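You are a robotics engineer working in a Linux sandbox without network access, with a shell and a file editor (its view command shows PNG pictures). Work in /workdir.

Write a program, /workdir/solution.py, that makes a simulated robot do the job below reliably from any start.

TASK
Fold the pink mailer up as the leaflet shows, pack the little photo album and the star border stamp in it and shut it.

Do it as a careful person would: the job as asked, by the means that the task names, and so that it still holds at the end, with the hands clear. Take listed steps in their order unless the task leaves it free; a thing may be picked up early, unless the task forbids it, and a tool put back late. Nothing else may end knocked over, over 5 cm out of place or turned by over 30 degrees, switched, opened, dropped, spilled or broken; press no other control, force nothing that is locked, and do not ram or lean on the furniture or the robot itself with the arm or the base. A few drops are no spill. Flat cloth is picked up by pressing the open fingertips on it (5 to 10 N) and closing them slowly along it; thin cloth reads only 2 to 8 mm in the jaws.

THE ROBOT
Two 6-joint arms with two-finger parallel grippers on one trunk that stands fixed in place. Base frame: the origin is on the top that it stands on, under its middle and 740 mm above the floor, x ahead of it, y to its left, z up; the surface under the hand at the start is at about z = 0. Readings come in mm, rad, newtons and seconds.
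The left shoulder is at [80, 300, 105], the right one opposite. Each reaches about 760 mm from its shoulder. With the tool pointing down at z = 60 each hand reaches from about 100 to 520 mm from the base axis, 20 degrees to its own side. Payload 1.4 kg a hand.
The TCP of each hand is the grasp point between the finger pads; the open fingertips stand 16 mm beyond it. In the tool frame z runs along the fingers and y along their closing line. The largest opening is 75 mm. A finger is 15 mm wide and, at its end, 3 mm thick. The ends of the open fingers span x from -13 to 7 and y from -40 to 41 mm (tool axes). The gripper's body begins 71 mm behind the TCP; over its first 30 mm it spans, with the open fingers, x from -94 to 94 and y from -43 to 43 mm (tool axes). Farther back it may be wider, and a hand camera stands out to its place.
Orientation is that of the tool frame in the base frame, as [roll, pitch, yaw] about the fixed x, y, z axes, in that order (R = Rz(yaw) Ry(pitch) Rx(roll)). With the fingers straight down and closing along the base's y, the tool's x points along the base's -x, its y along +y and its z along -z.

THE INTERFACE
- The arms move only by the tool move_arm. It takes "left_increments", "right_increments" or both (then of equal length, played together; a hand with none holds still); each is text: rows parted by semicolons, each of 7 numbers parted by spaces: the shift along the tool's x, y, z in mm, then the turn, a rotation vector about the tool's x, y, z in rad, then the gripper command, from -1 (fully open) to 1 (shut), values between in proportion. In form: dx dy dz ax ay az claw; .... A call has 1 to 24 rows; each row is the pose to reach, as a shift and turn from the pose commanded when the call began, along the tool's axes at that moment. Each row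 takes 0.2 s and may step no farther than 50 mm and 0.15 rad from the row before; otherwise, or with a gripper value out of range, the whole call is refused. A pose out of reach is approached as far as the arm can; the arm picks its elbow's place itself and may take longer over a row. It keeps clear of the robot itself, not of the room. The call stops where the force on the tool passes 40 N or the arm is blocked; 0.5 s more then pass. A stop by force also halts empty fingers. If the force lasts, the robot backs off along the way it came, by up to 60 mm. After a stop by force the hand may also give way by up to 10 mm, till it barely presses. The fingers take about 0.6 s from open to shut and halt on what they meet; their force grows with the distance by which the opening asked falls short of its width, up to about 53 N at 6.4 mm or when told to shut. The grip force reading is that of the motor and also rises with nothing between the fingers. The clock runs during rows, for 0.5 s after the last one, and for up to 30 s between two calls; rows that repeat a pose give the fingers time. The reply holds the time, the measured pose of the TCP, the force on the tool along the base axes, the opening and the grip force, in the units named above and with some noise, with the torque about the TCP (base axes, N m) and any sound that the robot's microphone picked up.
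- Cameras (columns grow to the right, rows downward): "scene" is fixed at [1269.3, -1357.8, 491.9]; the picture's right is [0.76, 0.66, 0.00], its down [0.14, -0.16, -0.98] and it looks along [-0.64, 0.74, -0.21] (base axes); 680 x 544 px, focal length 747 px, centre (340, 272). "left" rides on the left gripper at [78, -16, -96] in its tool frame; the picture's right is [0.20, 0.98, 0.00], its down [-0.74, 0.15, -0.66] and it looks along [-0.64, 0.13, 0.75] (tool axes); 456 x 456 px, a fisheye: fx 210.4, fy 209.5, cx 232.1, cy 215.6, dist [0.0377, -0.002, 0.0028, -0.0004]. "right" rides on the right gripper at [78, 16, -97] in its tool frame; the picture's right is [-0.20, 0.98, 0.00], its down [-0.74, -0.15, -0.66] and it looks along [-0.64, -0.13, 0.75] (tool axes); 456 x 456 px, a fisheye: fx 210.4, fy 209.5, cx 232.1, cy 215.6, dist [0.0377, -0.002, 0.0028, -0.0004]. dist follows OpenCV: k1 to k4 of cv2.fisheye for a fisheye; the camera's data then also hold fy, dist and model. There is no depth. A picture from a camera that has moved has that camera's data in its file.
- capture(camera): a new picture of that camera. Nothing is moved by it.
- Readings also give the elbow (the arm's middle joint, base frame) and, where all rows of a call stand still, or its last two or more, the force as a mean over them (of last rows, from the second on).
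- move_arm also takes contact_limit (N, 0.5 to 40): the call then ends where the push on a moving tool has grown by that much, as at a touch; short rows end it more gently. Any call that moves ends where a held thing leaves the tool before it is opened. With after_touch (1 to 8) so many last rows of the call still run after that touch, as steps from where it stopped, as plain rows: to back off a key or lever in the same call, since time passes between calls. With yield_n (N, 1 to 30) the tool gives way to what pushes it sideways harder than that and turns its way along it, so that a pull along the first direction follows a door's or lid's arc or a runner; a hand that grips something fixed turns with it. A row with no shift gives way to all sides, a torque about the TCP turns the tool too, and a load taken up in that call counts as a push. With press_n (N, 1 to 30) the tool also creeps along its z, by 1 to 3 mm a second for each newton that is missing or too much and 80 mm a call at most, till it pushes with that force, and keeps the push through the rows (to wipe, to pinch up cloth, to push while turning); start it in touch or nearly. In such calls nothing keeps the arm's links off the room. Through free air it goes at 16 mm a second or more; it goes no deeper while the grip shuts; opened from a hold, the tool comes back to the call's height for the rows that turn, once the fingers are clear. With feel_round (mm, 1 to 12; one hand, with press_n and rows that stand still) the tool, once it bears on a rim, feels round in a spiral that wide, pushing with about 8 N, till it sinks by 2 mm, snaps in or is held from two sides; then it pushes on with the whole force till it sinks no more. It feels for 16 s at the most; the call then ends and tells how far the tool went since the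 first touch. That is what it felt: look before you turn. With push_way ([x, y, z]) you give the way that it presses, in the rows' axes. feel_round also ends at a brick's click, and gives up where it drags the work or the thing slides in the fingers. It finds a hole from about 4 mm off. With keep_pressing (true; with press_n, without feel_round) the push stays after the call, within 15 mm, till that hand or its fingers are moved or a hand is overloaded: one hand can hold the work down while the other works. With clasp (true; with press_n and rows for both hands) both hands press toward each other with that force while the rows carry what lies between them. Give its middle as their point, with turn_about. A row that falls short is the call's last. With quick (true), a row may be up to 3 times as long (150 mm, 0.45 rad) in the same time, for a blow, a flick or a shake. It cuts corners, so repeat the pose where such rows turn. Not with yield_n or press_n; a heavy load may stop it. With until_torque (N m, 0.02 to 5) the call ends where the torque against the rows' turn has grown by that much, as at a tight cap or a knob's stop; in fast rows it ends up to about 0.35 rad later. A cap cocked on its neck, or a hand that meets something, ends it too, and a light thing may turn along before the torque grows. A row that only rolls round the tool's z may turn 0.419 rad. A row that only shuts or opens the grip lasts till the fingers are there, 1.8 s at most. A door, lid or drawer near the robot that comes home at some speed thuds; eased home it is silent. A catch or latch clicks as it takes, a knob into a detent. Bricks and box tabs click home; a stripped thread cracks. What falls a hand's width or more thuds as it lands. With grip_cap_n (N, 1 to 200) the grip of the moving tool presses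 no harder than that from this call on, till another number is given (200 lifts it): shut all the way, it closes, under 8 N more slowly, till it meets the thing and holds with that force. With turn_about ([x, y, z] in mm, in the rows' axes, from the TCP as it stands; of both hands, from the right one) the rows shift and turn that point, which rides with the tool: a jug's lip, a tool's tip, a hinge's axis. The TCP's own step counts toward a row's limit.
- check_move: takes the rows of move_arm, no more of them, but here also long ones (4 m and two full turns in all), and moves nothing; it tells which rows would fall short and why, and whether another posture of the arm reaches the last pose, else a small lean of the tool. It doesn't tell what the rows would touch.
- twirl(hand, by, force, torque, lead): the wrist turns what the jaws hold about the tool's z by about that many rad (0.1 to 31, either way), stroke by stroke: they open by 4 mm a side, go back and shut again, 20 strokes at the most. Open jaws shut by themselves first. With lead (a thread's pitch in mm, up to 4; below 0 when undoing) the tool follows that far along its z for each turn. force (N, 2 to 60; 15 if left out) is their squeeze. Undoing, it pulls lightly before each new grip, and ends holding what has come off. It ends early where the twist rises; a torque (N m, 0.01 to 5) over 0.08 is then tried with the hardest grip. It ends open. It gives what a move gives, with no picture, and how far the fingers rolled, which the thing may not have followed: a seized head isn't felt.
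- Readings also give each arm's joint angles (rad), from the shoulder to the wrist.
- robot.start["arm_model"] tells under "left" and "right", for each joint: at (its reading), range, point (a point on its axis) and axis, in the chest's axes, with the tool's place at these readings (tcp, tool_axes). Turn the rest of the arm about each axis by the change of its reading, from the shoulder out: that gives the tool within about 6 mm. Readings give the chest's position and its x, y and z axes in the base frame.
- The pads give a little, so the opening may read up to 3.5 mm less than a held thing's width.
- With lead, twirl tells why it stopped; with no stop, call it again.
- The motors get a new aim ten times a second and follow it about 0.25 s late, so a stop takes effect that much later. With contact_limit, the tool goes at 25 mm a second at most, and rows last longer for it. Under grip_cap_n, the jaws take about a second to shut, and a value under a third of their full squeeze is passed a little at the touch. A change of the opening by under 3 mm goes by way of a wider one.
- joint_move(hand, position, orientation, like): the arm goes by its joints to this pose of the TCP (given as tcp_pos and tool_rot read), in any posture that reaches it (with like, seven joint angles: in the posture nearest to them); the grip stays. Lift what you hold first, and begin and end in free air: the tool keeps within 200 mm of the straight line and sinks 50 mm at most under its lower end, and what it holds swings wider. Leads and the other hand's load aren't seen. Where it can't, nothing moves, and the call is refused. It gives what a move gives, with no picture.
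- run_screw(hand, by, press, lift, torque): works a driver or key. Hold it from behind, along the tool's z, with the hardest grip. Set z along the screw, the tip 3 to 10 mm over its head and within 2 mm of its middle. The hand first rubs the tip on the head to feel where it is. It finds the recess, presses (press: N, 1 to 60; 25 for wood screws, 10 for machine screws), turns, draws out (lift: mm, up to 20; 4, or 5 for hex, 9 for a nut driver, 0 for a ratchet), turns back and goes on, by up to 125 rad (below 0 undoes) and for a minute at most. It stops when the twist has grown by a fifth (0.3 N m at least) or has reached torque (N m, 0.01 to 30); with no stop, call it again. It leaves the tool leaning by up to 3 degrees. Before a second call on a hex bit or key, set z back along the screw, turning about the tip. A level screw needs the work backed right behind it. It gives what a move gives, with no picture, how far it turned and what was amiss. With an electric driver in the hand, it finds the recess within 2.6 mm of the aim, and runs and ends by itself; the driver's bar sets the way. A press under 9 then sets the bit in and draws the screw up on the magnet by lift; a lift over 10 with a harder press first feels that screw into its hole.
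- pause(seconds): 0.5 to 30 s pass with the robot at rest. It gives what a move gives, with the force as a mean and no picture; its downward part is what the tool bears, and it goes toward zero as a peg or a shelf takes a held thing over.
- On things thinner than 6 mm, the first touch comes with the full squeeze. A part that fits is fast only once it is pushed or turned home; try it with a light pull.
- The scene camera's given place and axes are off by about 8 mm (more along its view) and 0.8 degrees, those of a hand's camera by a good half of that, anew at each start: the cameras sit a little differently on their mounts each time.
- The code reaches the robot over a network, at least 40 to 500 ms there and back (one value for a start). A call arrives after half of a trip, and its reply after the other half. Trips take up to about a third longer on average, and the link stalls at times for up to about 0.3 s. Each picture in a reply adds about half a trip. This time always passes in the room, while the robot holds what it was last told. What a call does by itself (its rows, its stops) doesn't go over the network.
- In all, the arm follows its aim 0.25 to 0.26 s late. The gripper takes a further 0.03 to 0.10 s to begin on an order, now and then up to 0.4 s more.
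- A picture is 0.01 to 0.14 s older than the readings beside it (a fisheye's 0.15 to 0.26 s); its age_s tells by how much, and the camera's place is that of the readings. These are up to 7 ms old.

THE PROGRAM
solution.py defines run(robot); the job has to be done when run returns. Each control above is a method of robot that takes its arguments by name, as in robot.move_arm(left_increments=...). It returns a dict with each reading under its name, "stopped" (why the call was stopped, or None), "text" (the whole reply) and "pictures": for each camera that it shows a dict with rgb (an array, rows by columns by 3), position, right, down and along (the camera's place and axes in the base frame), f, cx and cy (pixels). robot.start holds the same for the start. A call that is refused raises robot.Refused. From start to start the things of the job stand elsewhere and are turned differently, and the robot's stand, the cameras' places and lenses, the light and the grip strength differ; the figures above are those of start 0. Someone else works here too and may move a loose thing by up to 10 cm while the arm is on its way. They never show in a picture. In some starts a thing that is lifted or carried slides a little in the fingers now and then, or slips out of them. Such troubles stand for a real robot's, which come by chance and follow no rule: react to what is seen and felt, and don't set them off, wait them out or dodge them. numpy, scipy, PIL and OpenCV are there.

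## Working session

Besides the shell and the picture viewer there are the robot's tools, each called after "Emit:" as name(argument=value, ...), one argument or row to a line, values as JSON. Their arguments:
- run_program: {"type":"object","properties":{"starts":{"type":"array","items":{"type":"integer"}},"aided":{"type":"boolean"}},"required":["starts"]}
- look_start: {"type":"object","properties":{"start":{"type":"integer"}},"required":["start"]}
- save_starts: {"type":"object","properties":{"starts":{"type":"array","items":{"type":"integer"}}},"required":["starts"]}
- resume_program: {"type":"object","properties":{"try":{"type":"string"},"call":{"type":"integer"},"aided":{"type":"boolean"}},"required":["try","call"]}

Start 0 reads:
time: 0.0
left_tcp_pos: [399.0, 297.1, 132.3]
left_tool_rot: [-3.136, 0.005, -3.138]
left_contact_force: [-1.2, -0.2, 0.3]
left_moment: [0.01, 0.02, 0.01]
left_opening: 75.1
left_finger_force: 0.0
left_joint angles: [0.005, 0.433, 0.0, 1.265, 1.438, 1.566, 0.009]
left_elbow: [190.1, 300.3, 344.0]
right_tcp_pos: [136.0, -559.5, 125.8]
right_tool_rot: [-3.14, -0.005, 3.138]
right_contact_force: [-0.2, 0.7, 0.3]
right_moment: [0.02, 0.03, 0.01]
right_opening: 75.3
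right_finger_force: 0.2
right_joint angles: [-1.134, 0.054, 0.0, 1.768, 1.321, 1.576, -1.131]
right_elbow: [73.8, -329.1, 372.6]
chest position: [0.1, 0.0, 105.0]
chest axes: [[1.0, 0.0, 0.0], [0.0, 1.0, 0.0], [0.0, 0.0, 1.0]]
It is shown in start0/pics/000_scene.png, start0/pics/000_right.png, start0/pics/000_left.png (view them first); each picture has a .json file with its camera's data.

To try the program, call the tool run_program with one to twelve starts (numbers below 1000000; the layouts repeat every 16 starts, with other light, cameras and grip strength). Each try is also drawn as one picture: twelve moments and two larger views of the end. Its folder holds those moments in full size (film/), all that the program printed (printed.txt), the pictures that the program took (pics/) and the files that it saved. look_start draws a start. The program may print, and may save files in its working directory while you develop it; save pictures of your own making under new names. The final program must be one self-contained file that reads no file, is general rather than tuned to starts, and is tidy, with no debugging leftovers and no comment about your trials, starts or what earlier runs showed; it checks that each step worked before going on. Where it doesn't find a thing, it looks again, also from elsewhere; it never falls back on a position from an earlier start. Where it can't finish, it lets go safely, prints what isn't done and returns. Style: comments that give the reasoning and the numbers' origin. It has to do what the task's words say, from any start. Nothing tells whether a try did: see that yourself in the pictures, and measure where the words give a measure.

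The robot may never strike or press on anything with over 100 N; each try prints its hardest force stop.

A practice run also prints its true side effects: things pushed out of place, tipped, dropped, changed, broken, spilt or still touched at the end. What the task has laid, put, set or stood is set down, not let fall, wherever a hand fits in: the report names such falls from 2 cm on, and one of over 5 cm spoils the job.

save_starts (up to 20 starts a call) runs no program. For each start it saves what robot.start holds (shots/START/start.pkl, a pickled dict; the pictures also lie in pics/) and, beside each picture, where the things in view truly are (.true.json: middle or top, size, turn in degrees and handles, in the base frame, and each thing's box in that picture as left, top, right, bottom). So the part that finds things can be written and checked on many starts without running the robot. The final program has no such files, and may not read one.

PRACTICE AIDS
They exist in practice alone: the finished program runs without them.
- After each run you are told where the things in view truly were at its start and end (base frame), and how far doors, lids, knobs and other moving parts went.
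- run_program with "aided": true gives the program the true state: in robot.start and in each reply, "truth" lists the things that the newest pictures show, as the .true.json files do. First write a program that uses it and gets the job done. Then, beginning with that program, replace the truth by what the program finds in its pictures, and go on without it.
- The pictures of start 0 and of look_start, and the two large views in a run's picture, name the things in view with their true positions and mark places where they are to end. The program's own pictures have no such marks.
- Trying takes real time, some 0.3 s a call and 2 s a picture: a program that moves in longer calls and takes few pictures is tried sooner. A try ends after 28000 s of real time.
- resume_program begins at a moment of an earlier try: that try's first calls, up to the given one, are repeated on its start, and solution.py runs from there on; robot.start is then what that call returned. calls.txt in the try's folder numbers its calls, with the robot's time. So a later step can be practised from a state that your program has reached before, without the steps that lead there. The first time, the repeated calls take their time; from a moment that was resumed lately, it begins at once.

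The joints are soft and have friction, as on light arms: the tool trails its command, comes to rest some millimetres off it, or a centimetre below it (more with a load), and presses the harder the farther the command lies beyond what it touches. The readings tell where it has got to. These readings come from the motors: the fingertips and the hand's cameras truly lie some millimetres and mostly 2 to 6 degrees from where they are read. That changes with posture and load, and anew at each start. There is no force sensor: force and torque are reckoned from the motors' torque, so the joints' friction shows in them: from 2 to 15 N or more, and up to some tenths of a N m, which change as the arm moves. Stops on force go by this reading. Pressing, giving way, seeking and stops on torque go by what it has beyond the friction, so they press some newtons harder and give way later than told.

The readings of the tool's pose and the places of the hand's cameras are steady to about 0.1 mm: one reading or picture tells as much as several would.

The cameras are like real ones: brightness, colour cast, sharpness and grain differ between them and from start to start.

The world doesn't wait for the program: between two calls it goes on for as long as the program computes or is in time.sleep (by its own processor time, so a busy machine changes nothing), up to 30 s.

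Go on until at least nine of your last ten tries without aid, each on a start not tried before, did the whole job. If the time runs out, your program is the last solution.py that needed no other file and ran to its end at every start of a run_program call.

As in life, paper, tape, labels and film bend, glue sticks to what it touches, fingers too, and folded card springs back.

```bash
cd /workdir; ls -laR . | head -50; cat start0/pics/*.json; nproc; free -g; python3 -V
```

```text
.:
total 16
drwxr-xr-x  4 agent agent 4096 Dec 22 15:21 .
drwxr-xr-x 22 root  root  4096 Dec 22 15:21 ..
drwxr-xr-x  2 agent agent 4096 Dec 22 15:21 pics
drwxr-xr-x  3 agent agent 4096 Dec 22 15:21 start0

./pics:
total 8
drwxr-xr-x 2 agent agent 4096 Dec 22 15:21 .
drwxr-xr-x 4 agent agent 4096 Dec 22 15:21 ..

./start0:
total 12
drwxr-xr-x 3 agent agent 4096 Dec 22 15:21 .
drwxr-xr-x 4 agent agent 4096 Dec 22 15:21 ..
drwxr-xr-x 2 agent agent 4096 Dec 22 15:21 pics

./start0/pics:
total 996
drwxr-xr-x 2 agent agent   4096 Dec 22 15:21 .
drwxr-xr-x 3 agent agent   4096 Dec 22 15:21 ..
-rw-r--r-- 1 agent agent    272 Jan  1  1970 000_left.json
-rw-r--r-- 1 agent agent 236276 Jan  1  1970 000_left.png
-rw-r--r-- 1 agent agent    271 Jan  1  1970 000_right.json
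-rw-r--r-- 1 agent agent 244633 Jan  1  1970 000_right.png
-rw-r--r-- 1 agent agent    197 Jan  1  1970 000_scene.json
-rw-r--r-- 1 agent agent 514679 Jan  1  1970 000_scene.png
{"position": [320.7, 280.8, 228.9], "right": [-0.2066, 0.9784, -0.0074], "down": [0.7356, 0.1603, 0.6582], "along": [0.6451, 0.1305, -0.7528], "f": 210.4, "cx": 232.1, "cy": 215.6, "fy": 209.5, "dist": [0.0377, -0.002, 0.0028, -0.0004], "model": "fisheye", "age_s": 0.196}{"position": [57.8, -542.7, 222.4], "right": [0.2078, 0.9781, -0.004], "down": [0.7425, -0.155, 0.6517], "along": [0.6368, -0.1384, -0.7585], "f": 210.4, "cx": 232.1, "cy": 215.6, "fy": 209.5, "dist": [0.0377, -0.002, 0.0028, -0.0004], "model": "fisheye", "age_s": 0.186}{"position": [1269.3, -1357.8, 491.9], "right": [0.7553, 0.6554, 0.0], "down": [0.1351, -0.1557, -0.9785], "along": [-0.6413, 0.7391, -0.2061], "f": 747.3, "cx": 340.0, "cy": 272.0, "age_s": 0.025}2
               total        used        free      shared  buff/cache   available
Mem:               3           0           3           0           0           3
Swap:              0           0           0
Python 3.13.15
```

View /workdir/start0/pics/000_scene.png

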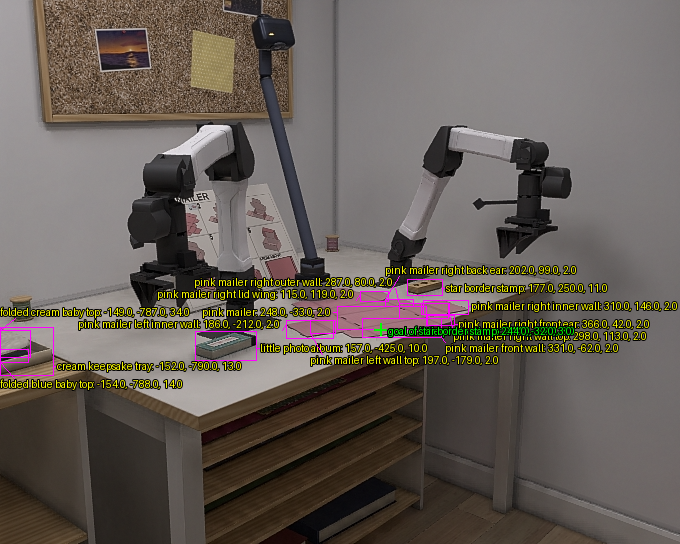

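View /workdir/start0/pics/000_right.png

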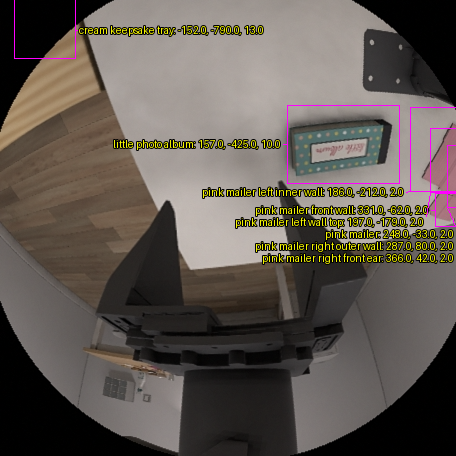

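View /workdir/start0/pics/000_left.png

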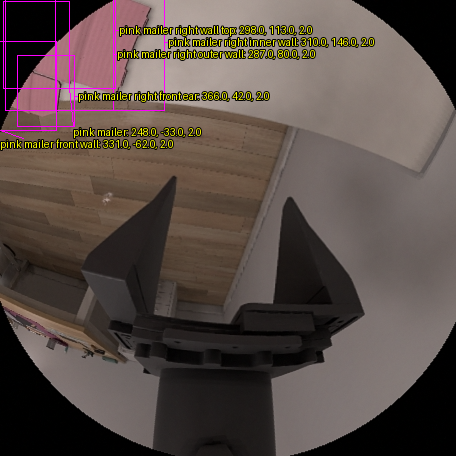

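Emit:
save_starts(
  starts=[0,1,2,3,4,5,6,7,8,9,10,11,12,13,14,15],
)

```text
shots/0: start.pkl, pics/000_scene.true.json, pics/000_right.true.json, pics/000_left.true.json
shots/1: start.pkl, pics/000_scene.true.json, pics/000_right.true.json, pics/000_left.true.json
shots/2: start.pkl, pics/000_scene.true.json, pics/000_right.true.json, pics/000_left.true.json
shots/3: start.pkl, pics/000_scene.true.json, pics/000_right.true.json, pics/000_left.true.json
shots/4: start.pkl, pics/000_scene.true.json, pics/000_right.true.json, pics/000_left.true.json
shots/5: start.pkl, pics/000_scene.true.json, pics/000_right.true.json, pics/000_left.true.json
shots/6: start.pkl, pics/000_scene.true.json, pics/000_right.true.json, pics/000_left.true.json
shots/7: start.pkl, pics/000_scene.true.json, pics/000_right.true.json, pics/000_left.true.json
shots/8: start.pkl, pics/000_scene.true.json, pics/000_right.true.json, pics/000_left.true.json
shots/9: start.pkl, pics/000_scene.true.json, pics/000_right.true.json, pics/000_left.true.json
shots/10: start.pkl, pics/000_scene.true.json, pics/000_right.true.json, pics/000_left.true.json
shots/11: start.pkl, pics/000_scene.true.json, pics/000_right.true.json, pics/000_left.true.json
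shots/12: start.pkl, pics/000_scene.true.json, pics/000_right.true.json, pics/000_left.true.json
shots/13: start.pkl, pics/000_scene.true.json, pics/000_right.true.json, pics/000_left.true.json
shots/14: start.pkl, pics/000_scene.true.json, pics/000_right.true.json, pics/000_left.true.json
shots/15: start.pkl, pics/000_scene.true.json, pics/000_right.true.json, pics/000_left.true.json
```

```bash
cd /workdir; ls shots/0 shots/0/pics; cat shots/0/pics/000_scene.true.json | python3 -m json.tool --compact | head -c 8000; echo; python3 -c "
import pickle
d=pickle.load(open('shots/0/start.pkl','rb'))
for k,v in d.items():
    if k=='pictures':
        for c in v: print(c,{a:(b if a!='rgb' else b.shape) for a,b in v[c].items()})
    else: print(k,':',v)
"; pip list 2>/dev/null
```

```text
shots/0:
pics
start.pkl

shots/0/pics:
000_left.json
000_left.png
000_left.true.json
000_right.json
000_right.png
000_right.true.json
000_scene.json
000_scene.png
000_scene.true.json
{"time_s":0.0,"things":[{"name":"pink mailer","centre":[248.0,-33.0,2.0],"size":[176.0,113.0,3.0],"yaw":71.0,"tilt":0,"foot_top_z":[0.0,3.0],"box":[337,306,426,329]},{"name":"little photo album","centre":[157.0,-425.0,10.0],"size":[121.0,52.0,20.0],"yaw":-87.0,"tilt":0,"foot_top_z":[0.0,20.0],"box":[195,331,256,360]},{"name":"pink mailer inside","top":[244.0,-32.0,3.0],"size":[132.0,86.0],"yaw":71.0},{"name":"star border stamp","centre":[177.0,250.0,11.0],"size":[100.0,40.0,21.0],"yaw":84.0,"tilt":0,"foot_top_z":[0.0,21.0],"box":[407,279,442,295]},{"name":"pink mailer right inner wall","centre":[310.0,146.0,2.0],"handles":[[317.0,168.0,2.0]],"moves":"turns","axis":[0.94,-0.33,0.0],"pivot":[299.0,116.0,2.0],"now":0.0,"shut_open":[90.0,0.0],"box":[423,300,468,314]},{"name":"pink mailer right wall top","centre":[298.0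,113.0,2.0],"moves":"turns","axis":[0.94,-0.33,0.0],"pivot":[297.0,110.0,2.0],"now":0.0,"shut_open":[90.0,0.0],"box":[421,303,449,314]},{"name":"pink mailer right outer wall","centre":[287.0,80.0,2.0],"moves":"turns","axis":[0.94,-0.33,0.0],"pivot":[277.0,50.0,2.0],"now":-0.0,"shut_open":[90.0,0.0],"box":[399,303,448,318]},{"name":"pink mailer right front ear","centre":[366.0,42.0,2.0],"handles":[[368.0,62.0,2.0]],"moves":"turns","axis":[0.94,-0.33,0.0],"pivot":[359.0,18.0,2.0],"now":-0.0,"shut_open":[90.0,0.0],"box":[427,315,454,325]},{"name":"pink mailer right back ear","centre":[202.0,99.0,2.0],"handles":[[212.0,116.0,2.0]],"moves":"turns","axis":[0.94,-0.33,0.0],"pivot":[192.0,76.0,2.0],"now":0.0,"shut_open":[90.0,0.0],"box":[385,299,413,306]},{"name":"pink mailer right lid wing","centre":[115.0,119.0,2.0],"handles":[[112.0,144.0,2.0]],"moves":"turns","axis":[0.94,-0.33,0.0],"pivot":[110.0,96.0,2.0],"now":0.0,"shut_open":[90.0,0.0],"box":[360,291,388,301]},{"name":"pink mailer left inner wall","centre":[186.0,-212.0,2.0],"handles":[[178.0,-234.0,2.0]],"moves":"turns","axis":[-0.94,0.33,0.0],"pivot":[196.0,-183.0,2.0],"now":0.0,"shut_open":[90.0,0.0],"box":[286,320,333,338]},{"name":"folded cream baby top","centre":[-149.0,-787.0,34.0],"size":[163.0,178.0,20.0],"yaw":91.0,"tilt":0,"foot_top_z":[24.0,44.0],"box":[0,330,30,357]},{"name":"folded blue baby top","centre":[-154.0,-788.0,14.0],"size":[163.0,178.0,20.0],"yaw":89.0,"tilt":0,"foot_top_z":[2.0,26.0],"box":[0,349,28,362]},{"name":"pink mailer front wall","centre":[331.0,-62.0,2.0],"moves":"turns","axis":[-0.33,-0.94,0.0],"pivot":[301.0,-52.0,2.0],"now":0.0,"shut_open":[90.0,0.0],"box":[362,318,441,337]},{"name":"cream keepsake tray","centre":[-152.0,-790.0,13.0],"size":[200.0,220.0,25.0],"yaw":90.0,"tilt":0,"foot_top_z":[0.0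,25.0],"box":[0,327,53,375]},{"name":"pink mailer left wall top","centre":[197.0,-179.0,2.0],"moves":"turns","axis":[-0.94,0.33,0.0],"pivot":[198.0,-176.0,2.0],"now":0.0,"shut_open":[90.0,0.0],"box":[310,320,335,333]}]}

stopped : None
text : time: 0.0
left_tcp_pos: [399.0, 297.1, 132.3]
left_tool_rot: [-3.136, 0.005, -3.138]
left_contact_force: [-1.2, -0.2, 0.3]
left_moment: [0.01, 0.02, 0.01]
left_opening: 75.1
left_finger_force: 0.0
left_joint angles: [0.005, 0.433, 0.0, 1.265, 1.438, 1.566, 0.009]
left_elbow: [190.1, 300.3, 344.0]
right_tcp_pos: [136.0, -559.5, 125.8]
right_tool_rot: [-3.14, -0.005, 3.138]
right_contact_force: [-0.2, 0.7, 0.3]
right_moment: [0.02, 0.03, 0.01]
right_opening: 75.3
right_finger_force: 0.2
right_joint angles: [-1.134, 0.054, 0.0, 1.768, 1.321, 1.576, -1.131]
right_elbow: [73.8, -329.1, 372.6]
chest position: [0.1, 0.0, 105.0]
chest axes: [[1.0, 0.0, 0.0], [0.0, 1.0, 0.0], [0.0, 0.0, 1.0]]
time : 0.0
left_tcp_pos : [399.0, 297.1, 132.3]
left_tool_rot : [-3.136, 0.005, -3.138]
left_contact_force : [-1.2, -0.2, 0.3]
left_moment : [0.01, 0.02, 0.01]
left_opening : 75.1
left_finger_force : 0.0
left_joint angles : [0.005, 0.433, 0.0, 1.265, 1.438, 1.566, 0.009]
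left_elbow : [190.1, 300.3, 344.0]
right_tcp_pos : [136.0, -559.5, 125.8]
right_tool_rot : [-3.14, -0.005, 3.138]
right_contact_force : [-0.2, 0.7, 0.3]
right_moment : [0.02, 0.03, 0.01]
right_opening : 75.3
right_finger_force : 0.2
right_joint angles : [-1.134, 0.054, 0.0, 1.768, 1.321, 1.576, -1.131]
right_elbow : [73.8, -329.1, 372.6]
chest position : [0.1, 0.0, 105.0]
chest axes : [[1.0, 0.0, 0.0], [0.0, 1.0, 0.0], [0.0, 0.0, 1.0]]
scene {'position': array([ 1269.3, -1357.8,   491.9]), 'right': array([0.7553, 0.6554, 0.    ]), 'down': array([ 0.1351, -0.1557, -0.9785]), 'along': array([-0.6413,  0.7391, -0.2061]), 'f': 747.3, 'cx': 340.0, 'cy': 272.0, 'age_s': 0.025, 'rgb': (544, 680, 3)}
right {'position': array([  57.8, -542.7,  222.4]), 'right': array([ 0.2078,  0.9781, -0.004 ]), 'down': array([ 0.7425, -0.155 ,  0.6517]), 'along': array([ 0.6368, -0.1384, -0.7585]), 'f': 210.4, 'cx': 232.1, 'cy': 215.6, 'fy': 209.5, 'dist': array([ 0.0377, -0.002 ,  0.0028, -0.0004]), 'model': 'fisheye', 'age_s': 0.186, 'rgb': (456, 456, 3)}
left {'position': array([320.7, 280.8, 228.9]), 'right': array([-0.2066,  0.9784, -0.0074]), 'down': array([0.7356, 0.1603, 0.6582]), 'along': array([ 0.6451,  0.1305, -0.7528]), 'f': 210.4, 'cx': 232.1, 'cy': 215.6, 'fy': 209.5, 'dist': array([ 0.0377, -0.002 ,  0.0028, -0.0004]), 'model': 'fisheye', 'age_s': 0.196, 'rgb': (456, 456, 3)}
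arm_model : {'left': {'at': [0.00471, 0.43371, 0.0, 1.26484, 1.4378, 1.56539, 0.00855], 'range': [[-2.58309, 3.01942], [-1.53589, 2.05949], [0.0, 0.0], [0.03491, 3.05433], [-1.53589, 1.53589], [0.03491, 3.10669], [-2.05949, 2.05949]], 'point': [[60.0, 300.0, -40.9], [80.0, 299.9, 0.0], [80.0, 299.9, 0.0], [190.9, 299.4, 239.6], [441.6, 298.2, 267.9], [481.5, 298.0, 194.1], [442.2, 298.0, 158.6]], 'axis': [[0.0, 0.0, -1.0], [0.0046, 1.0, 0.0], [0.0, 0.0, 0.0], [0.0046, 1.0, 0.0], [0.0046, 1.0, 0.0], [1.0, -0.0046, 0.0053], [-0.0053, 0.0054, 1.0]], 'slides': [False, False, False, False, False, False, False], 'tcp': [398.9, 297.1, 27.4], 'tool_axes': [[-1.0, -0.004, -0.0053], [-0.0039, 1.0, -0.0054], [0.0053, -0.0054, -1.0]]}, 'right': {'at': [-1.13446, 0.05358, 0.0, 1.76819, 1.32121, 1.57673, -1.1301], 'range': [[-2.58309, 3.01942], [-1.53589, 2.05949], [0.0, 0.0], [0.03491, 3.05433], [-1.53589, 1.53589], [0.03491, 3.10669], [-2.05949, 2.05949]], 'point': [[60.0, -300.0, -40.9], [68.5, -318.1, 0.0], [68.5, -318.1, 0.0], [74.4, -330.9, 263.7], [181.1, -559.5, 260.9], [197.7, -595.2, 186.9], [180.8, -559.5, 151.6]], 'axis': [[0.0, 0.0, 1.0], [0.9063, 0.4226, 0.0], [0.0, 0.0, 0.0], [0.9063, 0.4226, 0.0], [0.9063, 0.4226, 0.0], [-0.4226, 0.9063, 0.0015], [-0.006, -0.0011, -1.0]], 'slides': [False, False, False, False, False, False, False], 'tcp': [136.0, -559.4, 20.9], 'tool_axes': [[-1.0, 0.0043, 0.006], [0.0043, 1.0, -0.0011], [-0.006, -0.0011, -1.0]]}}
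```

```bash
cd /workdir; python3 -c "
import json,pickle
for s in range(16):
    T={}
    for c in ['scene','left','right']:
        for t in json.load(open(f'shots/{s}/pics/000_{c}.true.json'))['things']:
            T[t['name']]=t
    d=pickle.load(open(f'shots/{s}/start.pkl','rb'))
    print('==',s,d['left_tcp_pos'],d['right_tcp_pos'],d['chest position'],d['pictures']['scene']['position'],d['pictures']['scene']['along'],d['pictures']['scene']['f'])
    for n,t in T.items():
        if 'moves' in t: continue
        print('   ',n,t.get('centre',t.get('top')),t.get('size'),t.get('yaw'))
    print('    parts:',[n[12:] for n,t in T.items() if 'moves' in t])
"
python3 -c "
from PIL import Image
W=Image.new('RGB',(4*480,4*330))
for s in range(16):
    im=Image.open(f'shots/{s}/pics/000_scene.png').crop((120,110,600,440))
    W.paste(im,((s%4)*480,(s//4)*330))
W.save('all_scene.png')
"; python3 -c "import cv2,scipy,numpy;print(cv2.__version__,scipy.__version__,numpy.__version__)"; python3 -c "import matplotlib"; python3 -c "import mujoco"; python3 -c "import torch"
```

```text
== 0 [399.0, 297.1, 132.3] [136.0, -559.5, 125.8] [0.1, 0.0, 105.0] [ 1269.3 -1357.8   491.9] [-0.6413  0.7391 -0.2061] 747.3
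    pink mailer [248.0, -33.0, 2.0] [176.0, 113.0, 3.0] 71.0
    little photo album [157.0, -425.0, 10.0] [121.0, 52.0, 20.0] -87.0
    pink mailer inside [244.0, -32.0, 3.0] [132.0, 86.0] 71.0
    star border stamp [177.0, 250.0, 11.0] [100.0, 40.0, 21.0] 84.0
    folded cream baby top [-149.0, -787.0, 34.0] [163.0, 178.0, 20.0] 91.0
    folded blue baby top [-154.0, -788.0, 14.0] [163.0, 178.0, 20.0] 89.0
    cream keepsake tray [-152.0, -790.0, 13.0] [200.0, 220.0, 25.0] 90.0
    parts: ['right inner wall', 'right wall top', 'right outer wall', 'right front ear', 'right back ear', 'right lid wing', 'left inner wall', 'front wall', 'left wall top']
== 1 [397.2, 297.7, 133.2] [397.6, -297.7, 131.1] [0.0, -0.2, 105.0] [  587.3 -1010.6   478.8] [-0.4487  0.7601 -0.47  ] 726.5
    pink mailer [255.0, -159.0, 2.0] [176.0, 113.0, 3.0] 79.0
    little photo album [223.0, -599.0, 10.0] [121.0, 52.0, 20.0] 69.0
    pink mailer inside [251.0, -158.0, 3.0] [132.0, 86.0] 79.0
    star border stamp [173.0, 73.0, 11.0] [100.0, 40.0, 21.0] 14.0
    parts: ['left front ear', 'front wall', 'left outer wall', 'left wall top', 'left inner wall', 'right front ear', 'left back ear', 'back wall', 'right outer wall', 'right inner wall', 'right wall top', 'right back ear']
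== 2 [398.2, 297.5, 137.7] [398.2, -297.5, 130.9] [0.2, 0.1, 105.0] [  481.  -1575.3   849.6] [-0.176   0.8828 -0.4355] 747.3
    pink mailer [234.0, -24.0, 2.0] [176.0, 113.0, 3.0] 107.0
    little photo album [291.0, -365.0, 10.0] [121.0, 52.0, 20.0] 150.0
    pink mailer inside [230.0, -25.0, 3.0] [132.0, 86.0] 107.0
    star border stamp [289.0, 268.0, 11.0] [100.0, 40.0, 21.0] 61.0
    parts: ['left inner wall', 'left wall top', 'left front ear', 'left outer wall', 'right front ear', 'left back ear', 'right inner wall', 'right wall top', 'right outer wall', 'front wall', 'left lid wing', 'back wall']
== 3 [171.4, 534.3, 132.0] [398.6, -297.8, 130.9] [-0.1, -0.1, 105.0] [  673.7 -1423.6   717.4] [-0.2891  0.8852 -0.3644] 747.3
    pink mailer [232.0, 129.0, 2.0] [176.0, 113.0, 3.0] 123.0
    little photo album [251.0, -261.0, 10.0] [121.0, 52.0, 20.0] 31.0
    pink mailer inside [228.0, 126.0, 3.0] [132.0, 86.0] 123.0
    star border stamp [209.0, 427.0, 11.0] [100.0, 40.0, 21.0] 45.0
    parts: ['right inner wall', 'left inner wall', 'right front ear', 'right wall top', 'right outer wall', 'left wall top', 'left back ear', 'left outer wall', 'left lid wing', 'right back ear', 'front wall', 'left front ear']
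== 4 [397.9, 297.3, 133.8] [397.3, -297.4, 132.2] [0.0, -0.0, 105.1] [  382.7 -1426.9   862.3] [-0.1148  0.8881 -0.4451] 747.3
    pink mailer [256.0, 240.0, 2.0] [176.0, 113.0, 3.0] 93.0
    little photo album [266.0, -198.0, 10.0] [121.0, 52.0, 20.0] 48.0
    pink mailer inside [252.0, 240.0, 3.0] [132.0, 86.0] 93.0
    star border stamp [156.0, 486.0, 11.0] [100.0, 40.0, 21.0] 178.0
    parts: ['front wall', 'right front ear', 'right outer wall', 'left front ear', 'right wall top', 'right inner wall', 'left outer wall', 'back wall', 'right back ear', 'left wall top', 'left inner wall', 'left back ear']
== 5 [399.3, 297.2, 109.5] [266.9, -465.5, 130.9] [-0.0, -0.0, 105.0] [ 814.3 -736.4  500.7] [-0.6082  0.6699 -0.4257] 730.3
    pink mailer [170.0, 29.0, 2.0] [176.0, 113.0, 3.0] 101.0
    little photo album [253.0, -409.0, 10.0] [121.0, 52.0, 20.0] 131.0
    pink mailer inside [167.0, 28.0, 3.0] [132.0, 86.0] 101.0
    star border stamp [274.0, 353.0, 11.0] [100.0, 40.0, 21.0] -29.0
    parts: ['right front ear', 'right inner wall', 'right wall top', 'front wall', 'right outer wall', 'left inner wall', 'left wall top', 'right back ear', 'left front ear', 'left outer wall', 'left back ear', 'back wall']
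== 6 [398.4, 297.5, 133.4] [158.7, -539.2, 131.0] [-0.1, -0.2, 104.9] [ 891.5 -818.6  350.4] [-0.6856  0.6708 -0.2826] 661.1
    pink mailer [246.0, -171.0, 2.0] [176.0, 113.0, 3.0] 80.0
    little photo album [334.0, -546.0, 10.0] [121.0, 52.0, 20.0] -24.0
    pink mailer inside [242.0, -171.0, 3.0] [132.0, 86.0] 80.0
    star border stamp [223.0, 124.0, 11.0] [100.0, 40.0, 21.0] -39.0
    parts: ['left inner wall', 'left wall top', 'left outer wall', 'left back ear', 'left front ear', 'right inner wall', 'left lid wing', 'right wall top', 'right outer wall', 'right front ear', 'back wall', 'front wall']
== 7 [232.5, 499.5, 132.1] [288.1, -438.9, 131.3] [-0.0, -0.1, 105.0] [ 472.   202.1 1071.1] [-0.2017 -0.169  -0.9647] 482.2
    pink mailer [187.0, 49.0, 2.0] [176.0, 113.0, 3.0] 111.0
    little photo album [185.0, -390.0, 10.0] [121.0, 52.0, 20.0] -99.0
    pink mailer inside [183.0, 47.0, 3.0] [132.0, 86.0] 111.0
    star border stamp [189.0, 399.0, 11.0] [100.0, 40.0, 21.0] -89.0
    parts: ['right inner wall', 'left inner wall', 'right front ear', 'right wall top', 'left wall top', 'right outer wall', 'left outer wall', 'left back ear', 'left lid wing', 'right back ear', 'left front ear', 'front wall']
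== 8 [398.9, 297.5, 131.2] [399.5, -297.7, 130.6] [0.1, -0.1, 105.0] [  605.  -1317.6   688.4] [-0.3038  0.8351 -0.4586] 747.3
    pink mailer [295.0, -117.0, 2.0] [176.0, 113.0, 3.0] 69.0
    little photo album [102.0, -598.0, 10.0] [121.0, 52.0, 20.0] -101.0
    pink mailer inside [291.0, -115.0, 3.0] [132.0, 86.0] 69.0
    star border stamp [251.0, 150.0, 11.0] [100.0, 40.0, 21.0] -120.0
    parts: ['left front ear', 'front wall', 'left outer wall', 'left wall top', 'left inner wall', 'right inner wall', 'left back ear', 'right front ear', 'right wall top', 'back wall', 'right outer wall', 'right back ear']
== 9 [158.4, 539.4, 132.1] [397.8, -297.1, 130.9] [0.0, 0.1, 105.0] [ 502.4  -91.7 1081.4] [-0.19    0.2733 -0.943 ] 527.5
    pink mailer [245.0, 202.0, 2.0] [176.0, 113.0, 3.0] 128.0
    little photo album [215.0, -214.0, 10.0] [121.0, 52.0, 20.0] -5.0
    pink mailer inside [242.0, 199.0, 3.0] [132.0, 86.0] 128.0
    star border stamp [284.0, 495.0, 11.0] [100.0, 40.0, 21.0] -146.0
    parts: ['right inner wall', 'right wall top', 'right front ear', 'right outer wall', 'right back ear', 'front wall', 'left inner wall', 'left wall top', 'right lid wing', 'left lid wing', 'left back ear', 'back wall']
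== 10 [398.0, 297.4, 140.1] [398.1, -297.4, 130.8] [0.1, -0.2, 105.0] [  789.2 -1370.4   403.1] [-0.3971  0.887  -0.2359] 747.3
    pink mailer [304.0, -202.0, 2.0] [176.0, 113.0, 3.0] 99.0
    little photo album [218.0, -629.0, 10.0] [121.0, 52.0, 20.0] -162.0
    pink mailer inside [300.0, -203.0, 3.0] [132.0, 86.0] 99.0
    star border stamp [324.0, 240.0, 11.0] [100.0, 40.0, 21.0] 154.0
    parts: ['left front ear', 'left outer wall', 'left wall top', 'front wall', 'left inner wall', 'left back ear', 'back wall', 'right front ear', 'right outer wall', 'left lid wing', 'right back ear', 'right wall top']
== 11 [399.3, 297.2, 131.0] [232.8, -498.3, 131.2] [-0.0, -0.0, 105.0] [ 893.2 -714.2  390.5] [-0.6671  0.6874 -0.2871] 584.5
    pink mailer [224.0, -24.0, 2.0] [176.0, 113.0, 3.0] 68.0
    little photo album [201.0, -413.0, 10.0] [121.0, 52.0, 20.0] 134.0
    pink mailer inside [220.0, -22.0, 3.0] [132.0, 86.0] 68.0
    star border stamp [283.0, 299.0, 11.0] [100.0, 40.0, 21.0] 151.0
    parts: ['right inner wall', 'right wall top', 'right outer wall', 'right front ear', 'right back ear', 'left inner wall', 'left wall top', 'left front ear', 'right lid wing', 'left outer wall', 'front wall', 'back wall']
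== 12 [398.3, 297.4, 132.2] [397.5, -297.6, 131.2] [-0.1, 0.1, 104.9] [  195.3 -1233.2   404.1] [ 0.0122  0.9709 -0.2391] 747.3
    pink mailer [187.0, 78.0, 2.0] [176.0, 113.0, 3.0] 82.0
    little photo album [278.0, -270.0, 10.0] [121.0, 52.0, 20.0] 125.0
    pink mailer inside [183.0, 79.0, 3.0] [132.0, 86.0] 82.0
    star border stamp [216.0, 357.0, 11.0] [100.0, 40.0, 21.0] -156.0
    parts: ['right front ear', 'right inner wall', 'right wall top', 'right outer wall', 'front wall', 'left front ear', 'right back ear', 'left inner wall', 'left wall top', 'left outer wall', 'back wall', 'left back ear']
== 13 [399.4, 297.2, 115.9] [397.8, -297.8, 130.9] [0.1, 0.1, 105.0] [ 369.4  304.1 1083.1] [-0.1506 -0.1183 -0.9815] 561.2
    pink mailer [271.0, 178.0, 2.0] [176.0, 113.0, 3.0] 76.0
    little photo album [266.0, -150.0, 10.0] [121.0, 52.0, 20.0] -7.0
    pink mailer inside [267.0, 179.0, 3.0] [132.0, 86.0] 76.0
    star border stamp [58.0, 536.0, 11.0] [100.0, 40.0, 21.0] -148.0
    parts: ['right front ear', 'right wall top', 'right outer wall', 'right inner wall', 'front wall', 'right back ear', 'back wall', 'left front ear', 'left outer wall', 'lid', 'left back ear', 'left wall top']
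== 14 [398.3, 296.9, 135.9] [398.7, -297.5, 130.9] [-0.0, -0.0, 105.1] [  535.2 -1377.6   786. ] [-0.1971  0.8951 -0.3999] 747.3
    pink mailer [237.0, 231.0, 2.0] [176.0, 113.0, 3.0] 73.0
    little photo album [293.0, -120.0, 10.0] [121.0, 52.0, 20.0] 34.0
    pink mailer inside [233.0, 232.0, 3.0] [132.0, 86.0] 73.0
    star border stamp [158.0, 500.0, 11.0] [100.0, 40.0, 21.0] 0.0
    parts: ['right front ear', 'front wall', 'right outer wall', 'right wall top', 'right inner wall', 'right back ear', 'left front ear', 'back wall', 'left outer wall', 'left wall top', 'right lid wing', 'left back ear']
== 15 [399.6, 297.7, 116.0] [398.6, -297.8, 131.1] [-0.1, -0.1, 105.1] [ 471.7    3.5 1058.4] [-0.2067  0.2014 -0.9574] 581.4
    pink mailer [238.0, 141.0, 2.0] [176.0, 113.0, 3.0] 73.0
    little photo album [134.0, -119.0, 10.0] [121.0, 52.0, 20.0] 152.0
    pink mailer inside [234.0, 142.0, 3.0] [132.0, 86.0] 73.0
    star border stamp [252.0, 544.0, 11.0] [100.0, 40.0, 21.0] 62.0
    parts: ['right front ear', 'right inner wall', 'right wall top', 'right outer wall', 'front wall', 'right back ear', 'back wall', 'right lid wing', 'left front ear', 'left outer wall', 'left inner wall', 'lid']
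4.12.0 1.16.1 2.3.5Traceback (most recent call last):
  File "<string>", line 1, in <module>
    import matplotlib
ModuleNotFoundError: No module named 'matplotlib'
Traceback (most recent call last):
  File "<string>", line 1, in <module>
    import torch
ModuleNotFoundError: No module named 'torch'
```

View /workdir/all_scene.png

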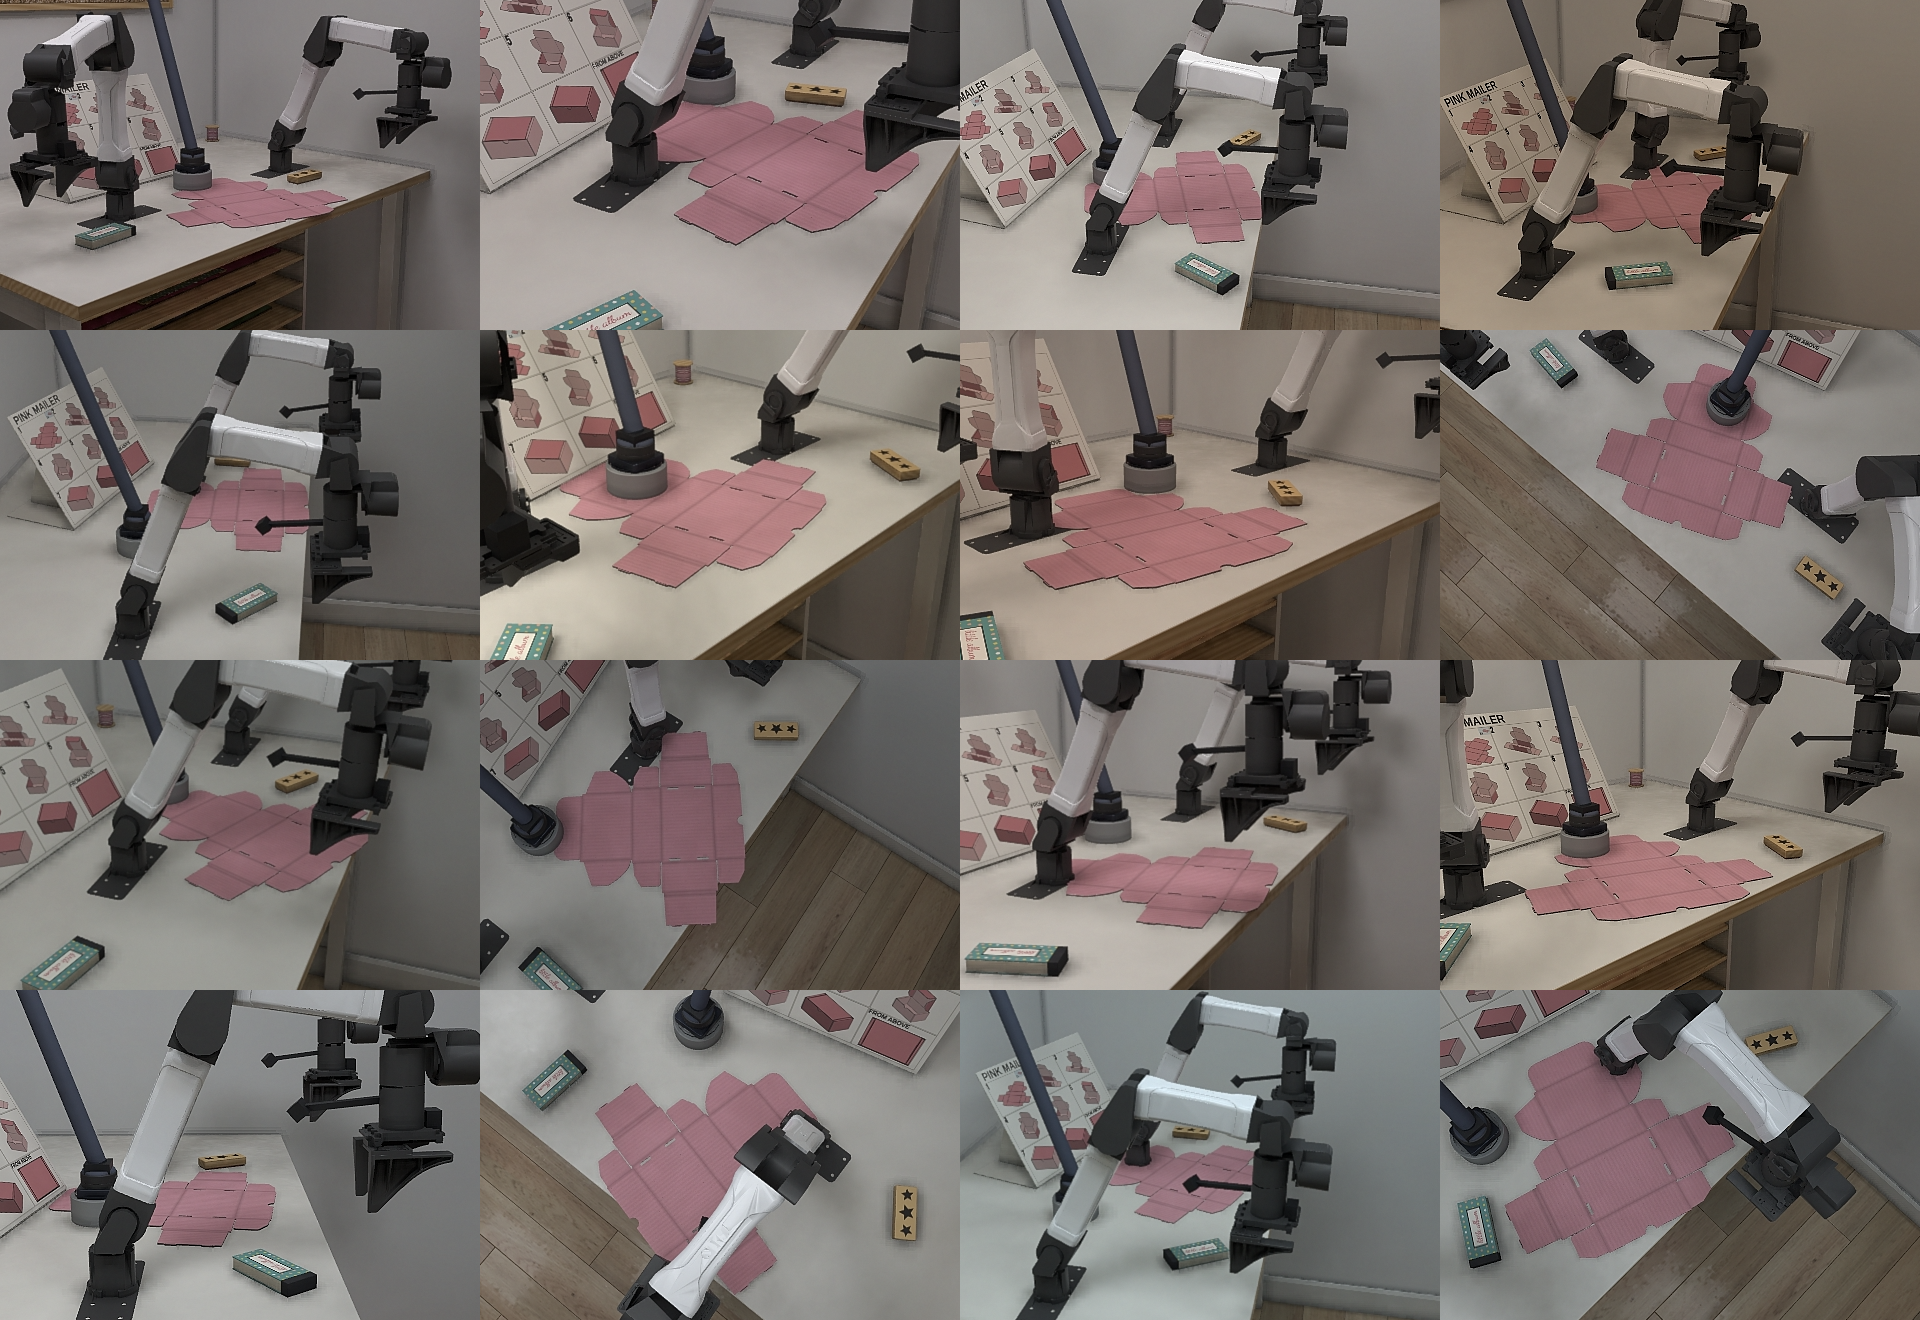

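```bash
cd /workdir; python3 -c "
from PIL import Image
a=Image.open('shots/1/pics/000_scene.png').crop((0,0,330,320)).resize((990,960),Image.LANCZOS)
b=Image.open('shots/8/pics/000_scene.png').crop((0,110,270,340)).resize((1080,920),Image.LANCZOS)
W=Image.new('RGB',(2070,960));W.paste(a,(0,0));W.paste(b,(990,0));W.save('leaf.png')
Image.open('shots/9/pics/000_scene.png').crop((150,150,450,400)).resize((1200,1000),Image.LANCZOS).save('top9.png')
"
```

```text
(no output)
```

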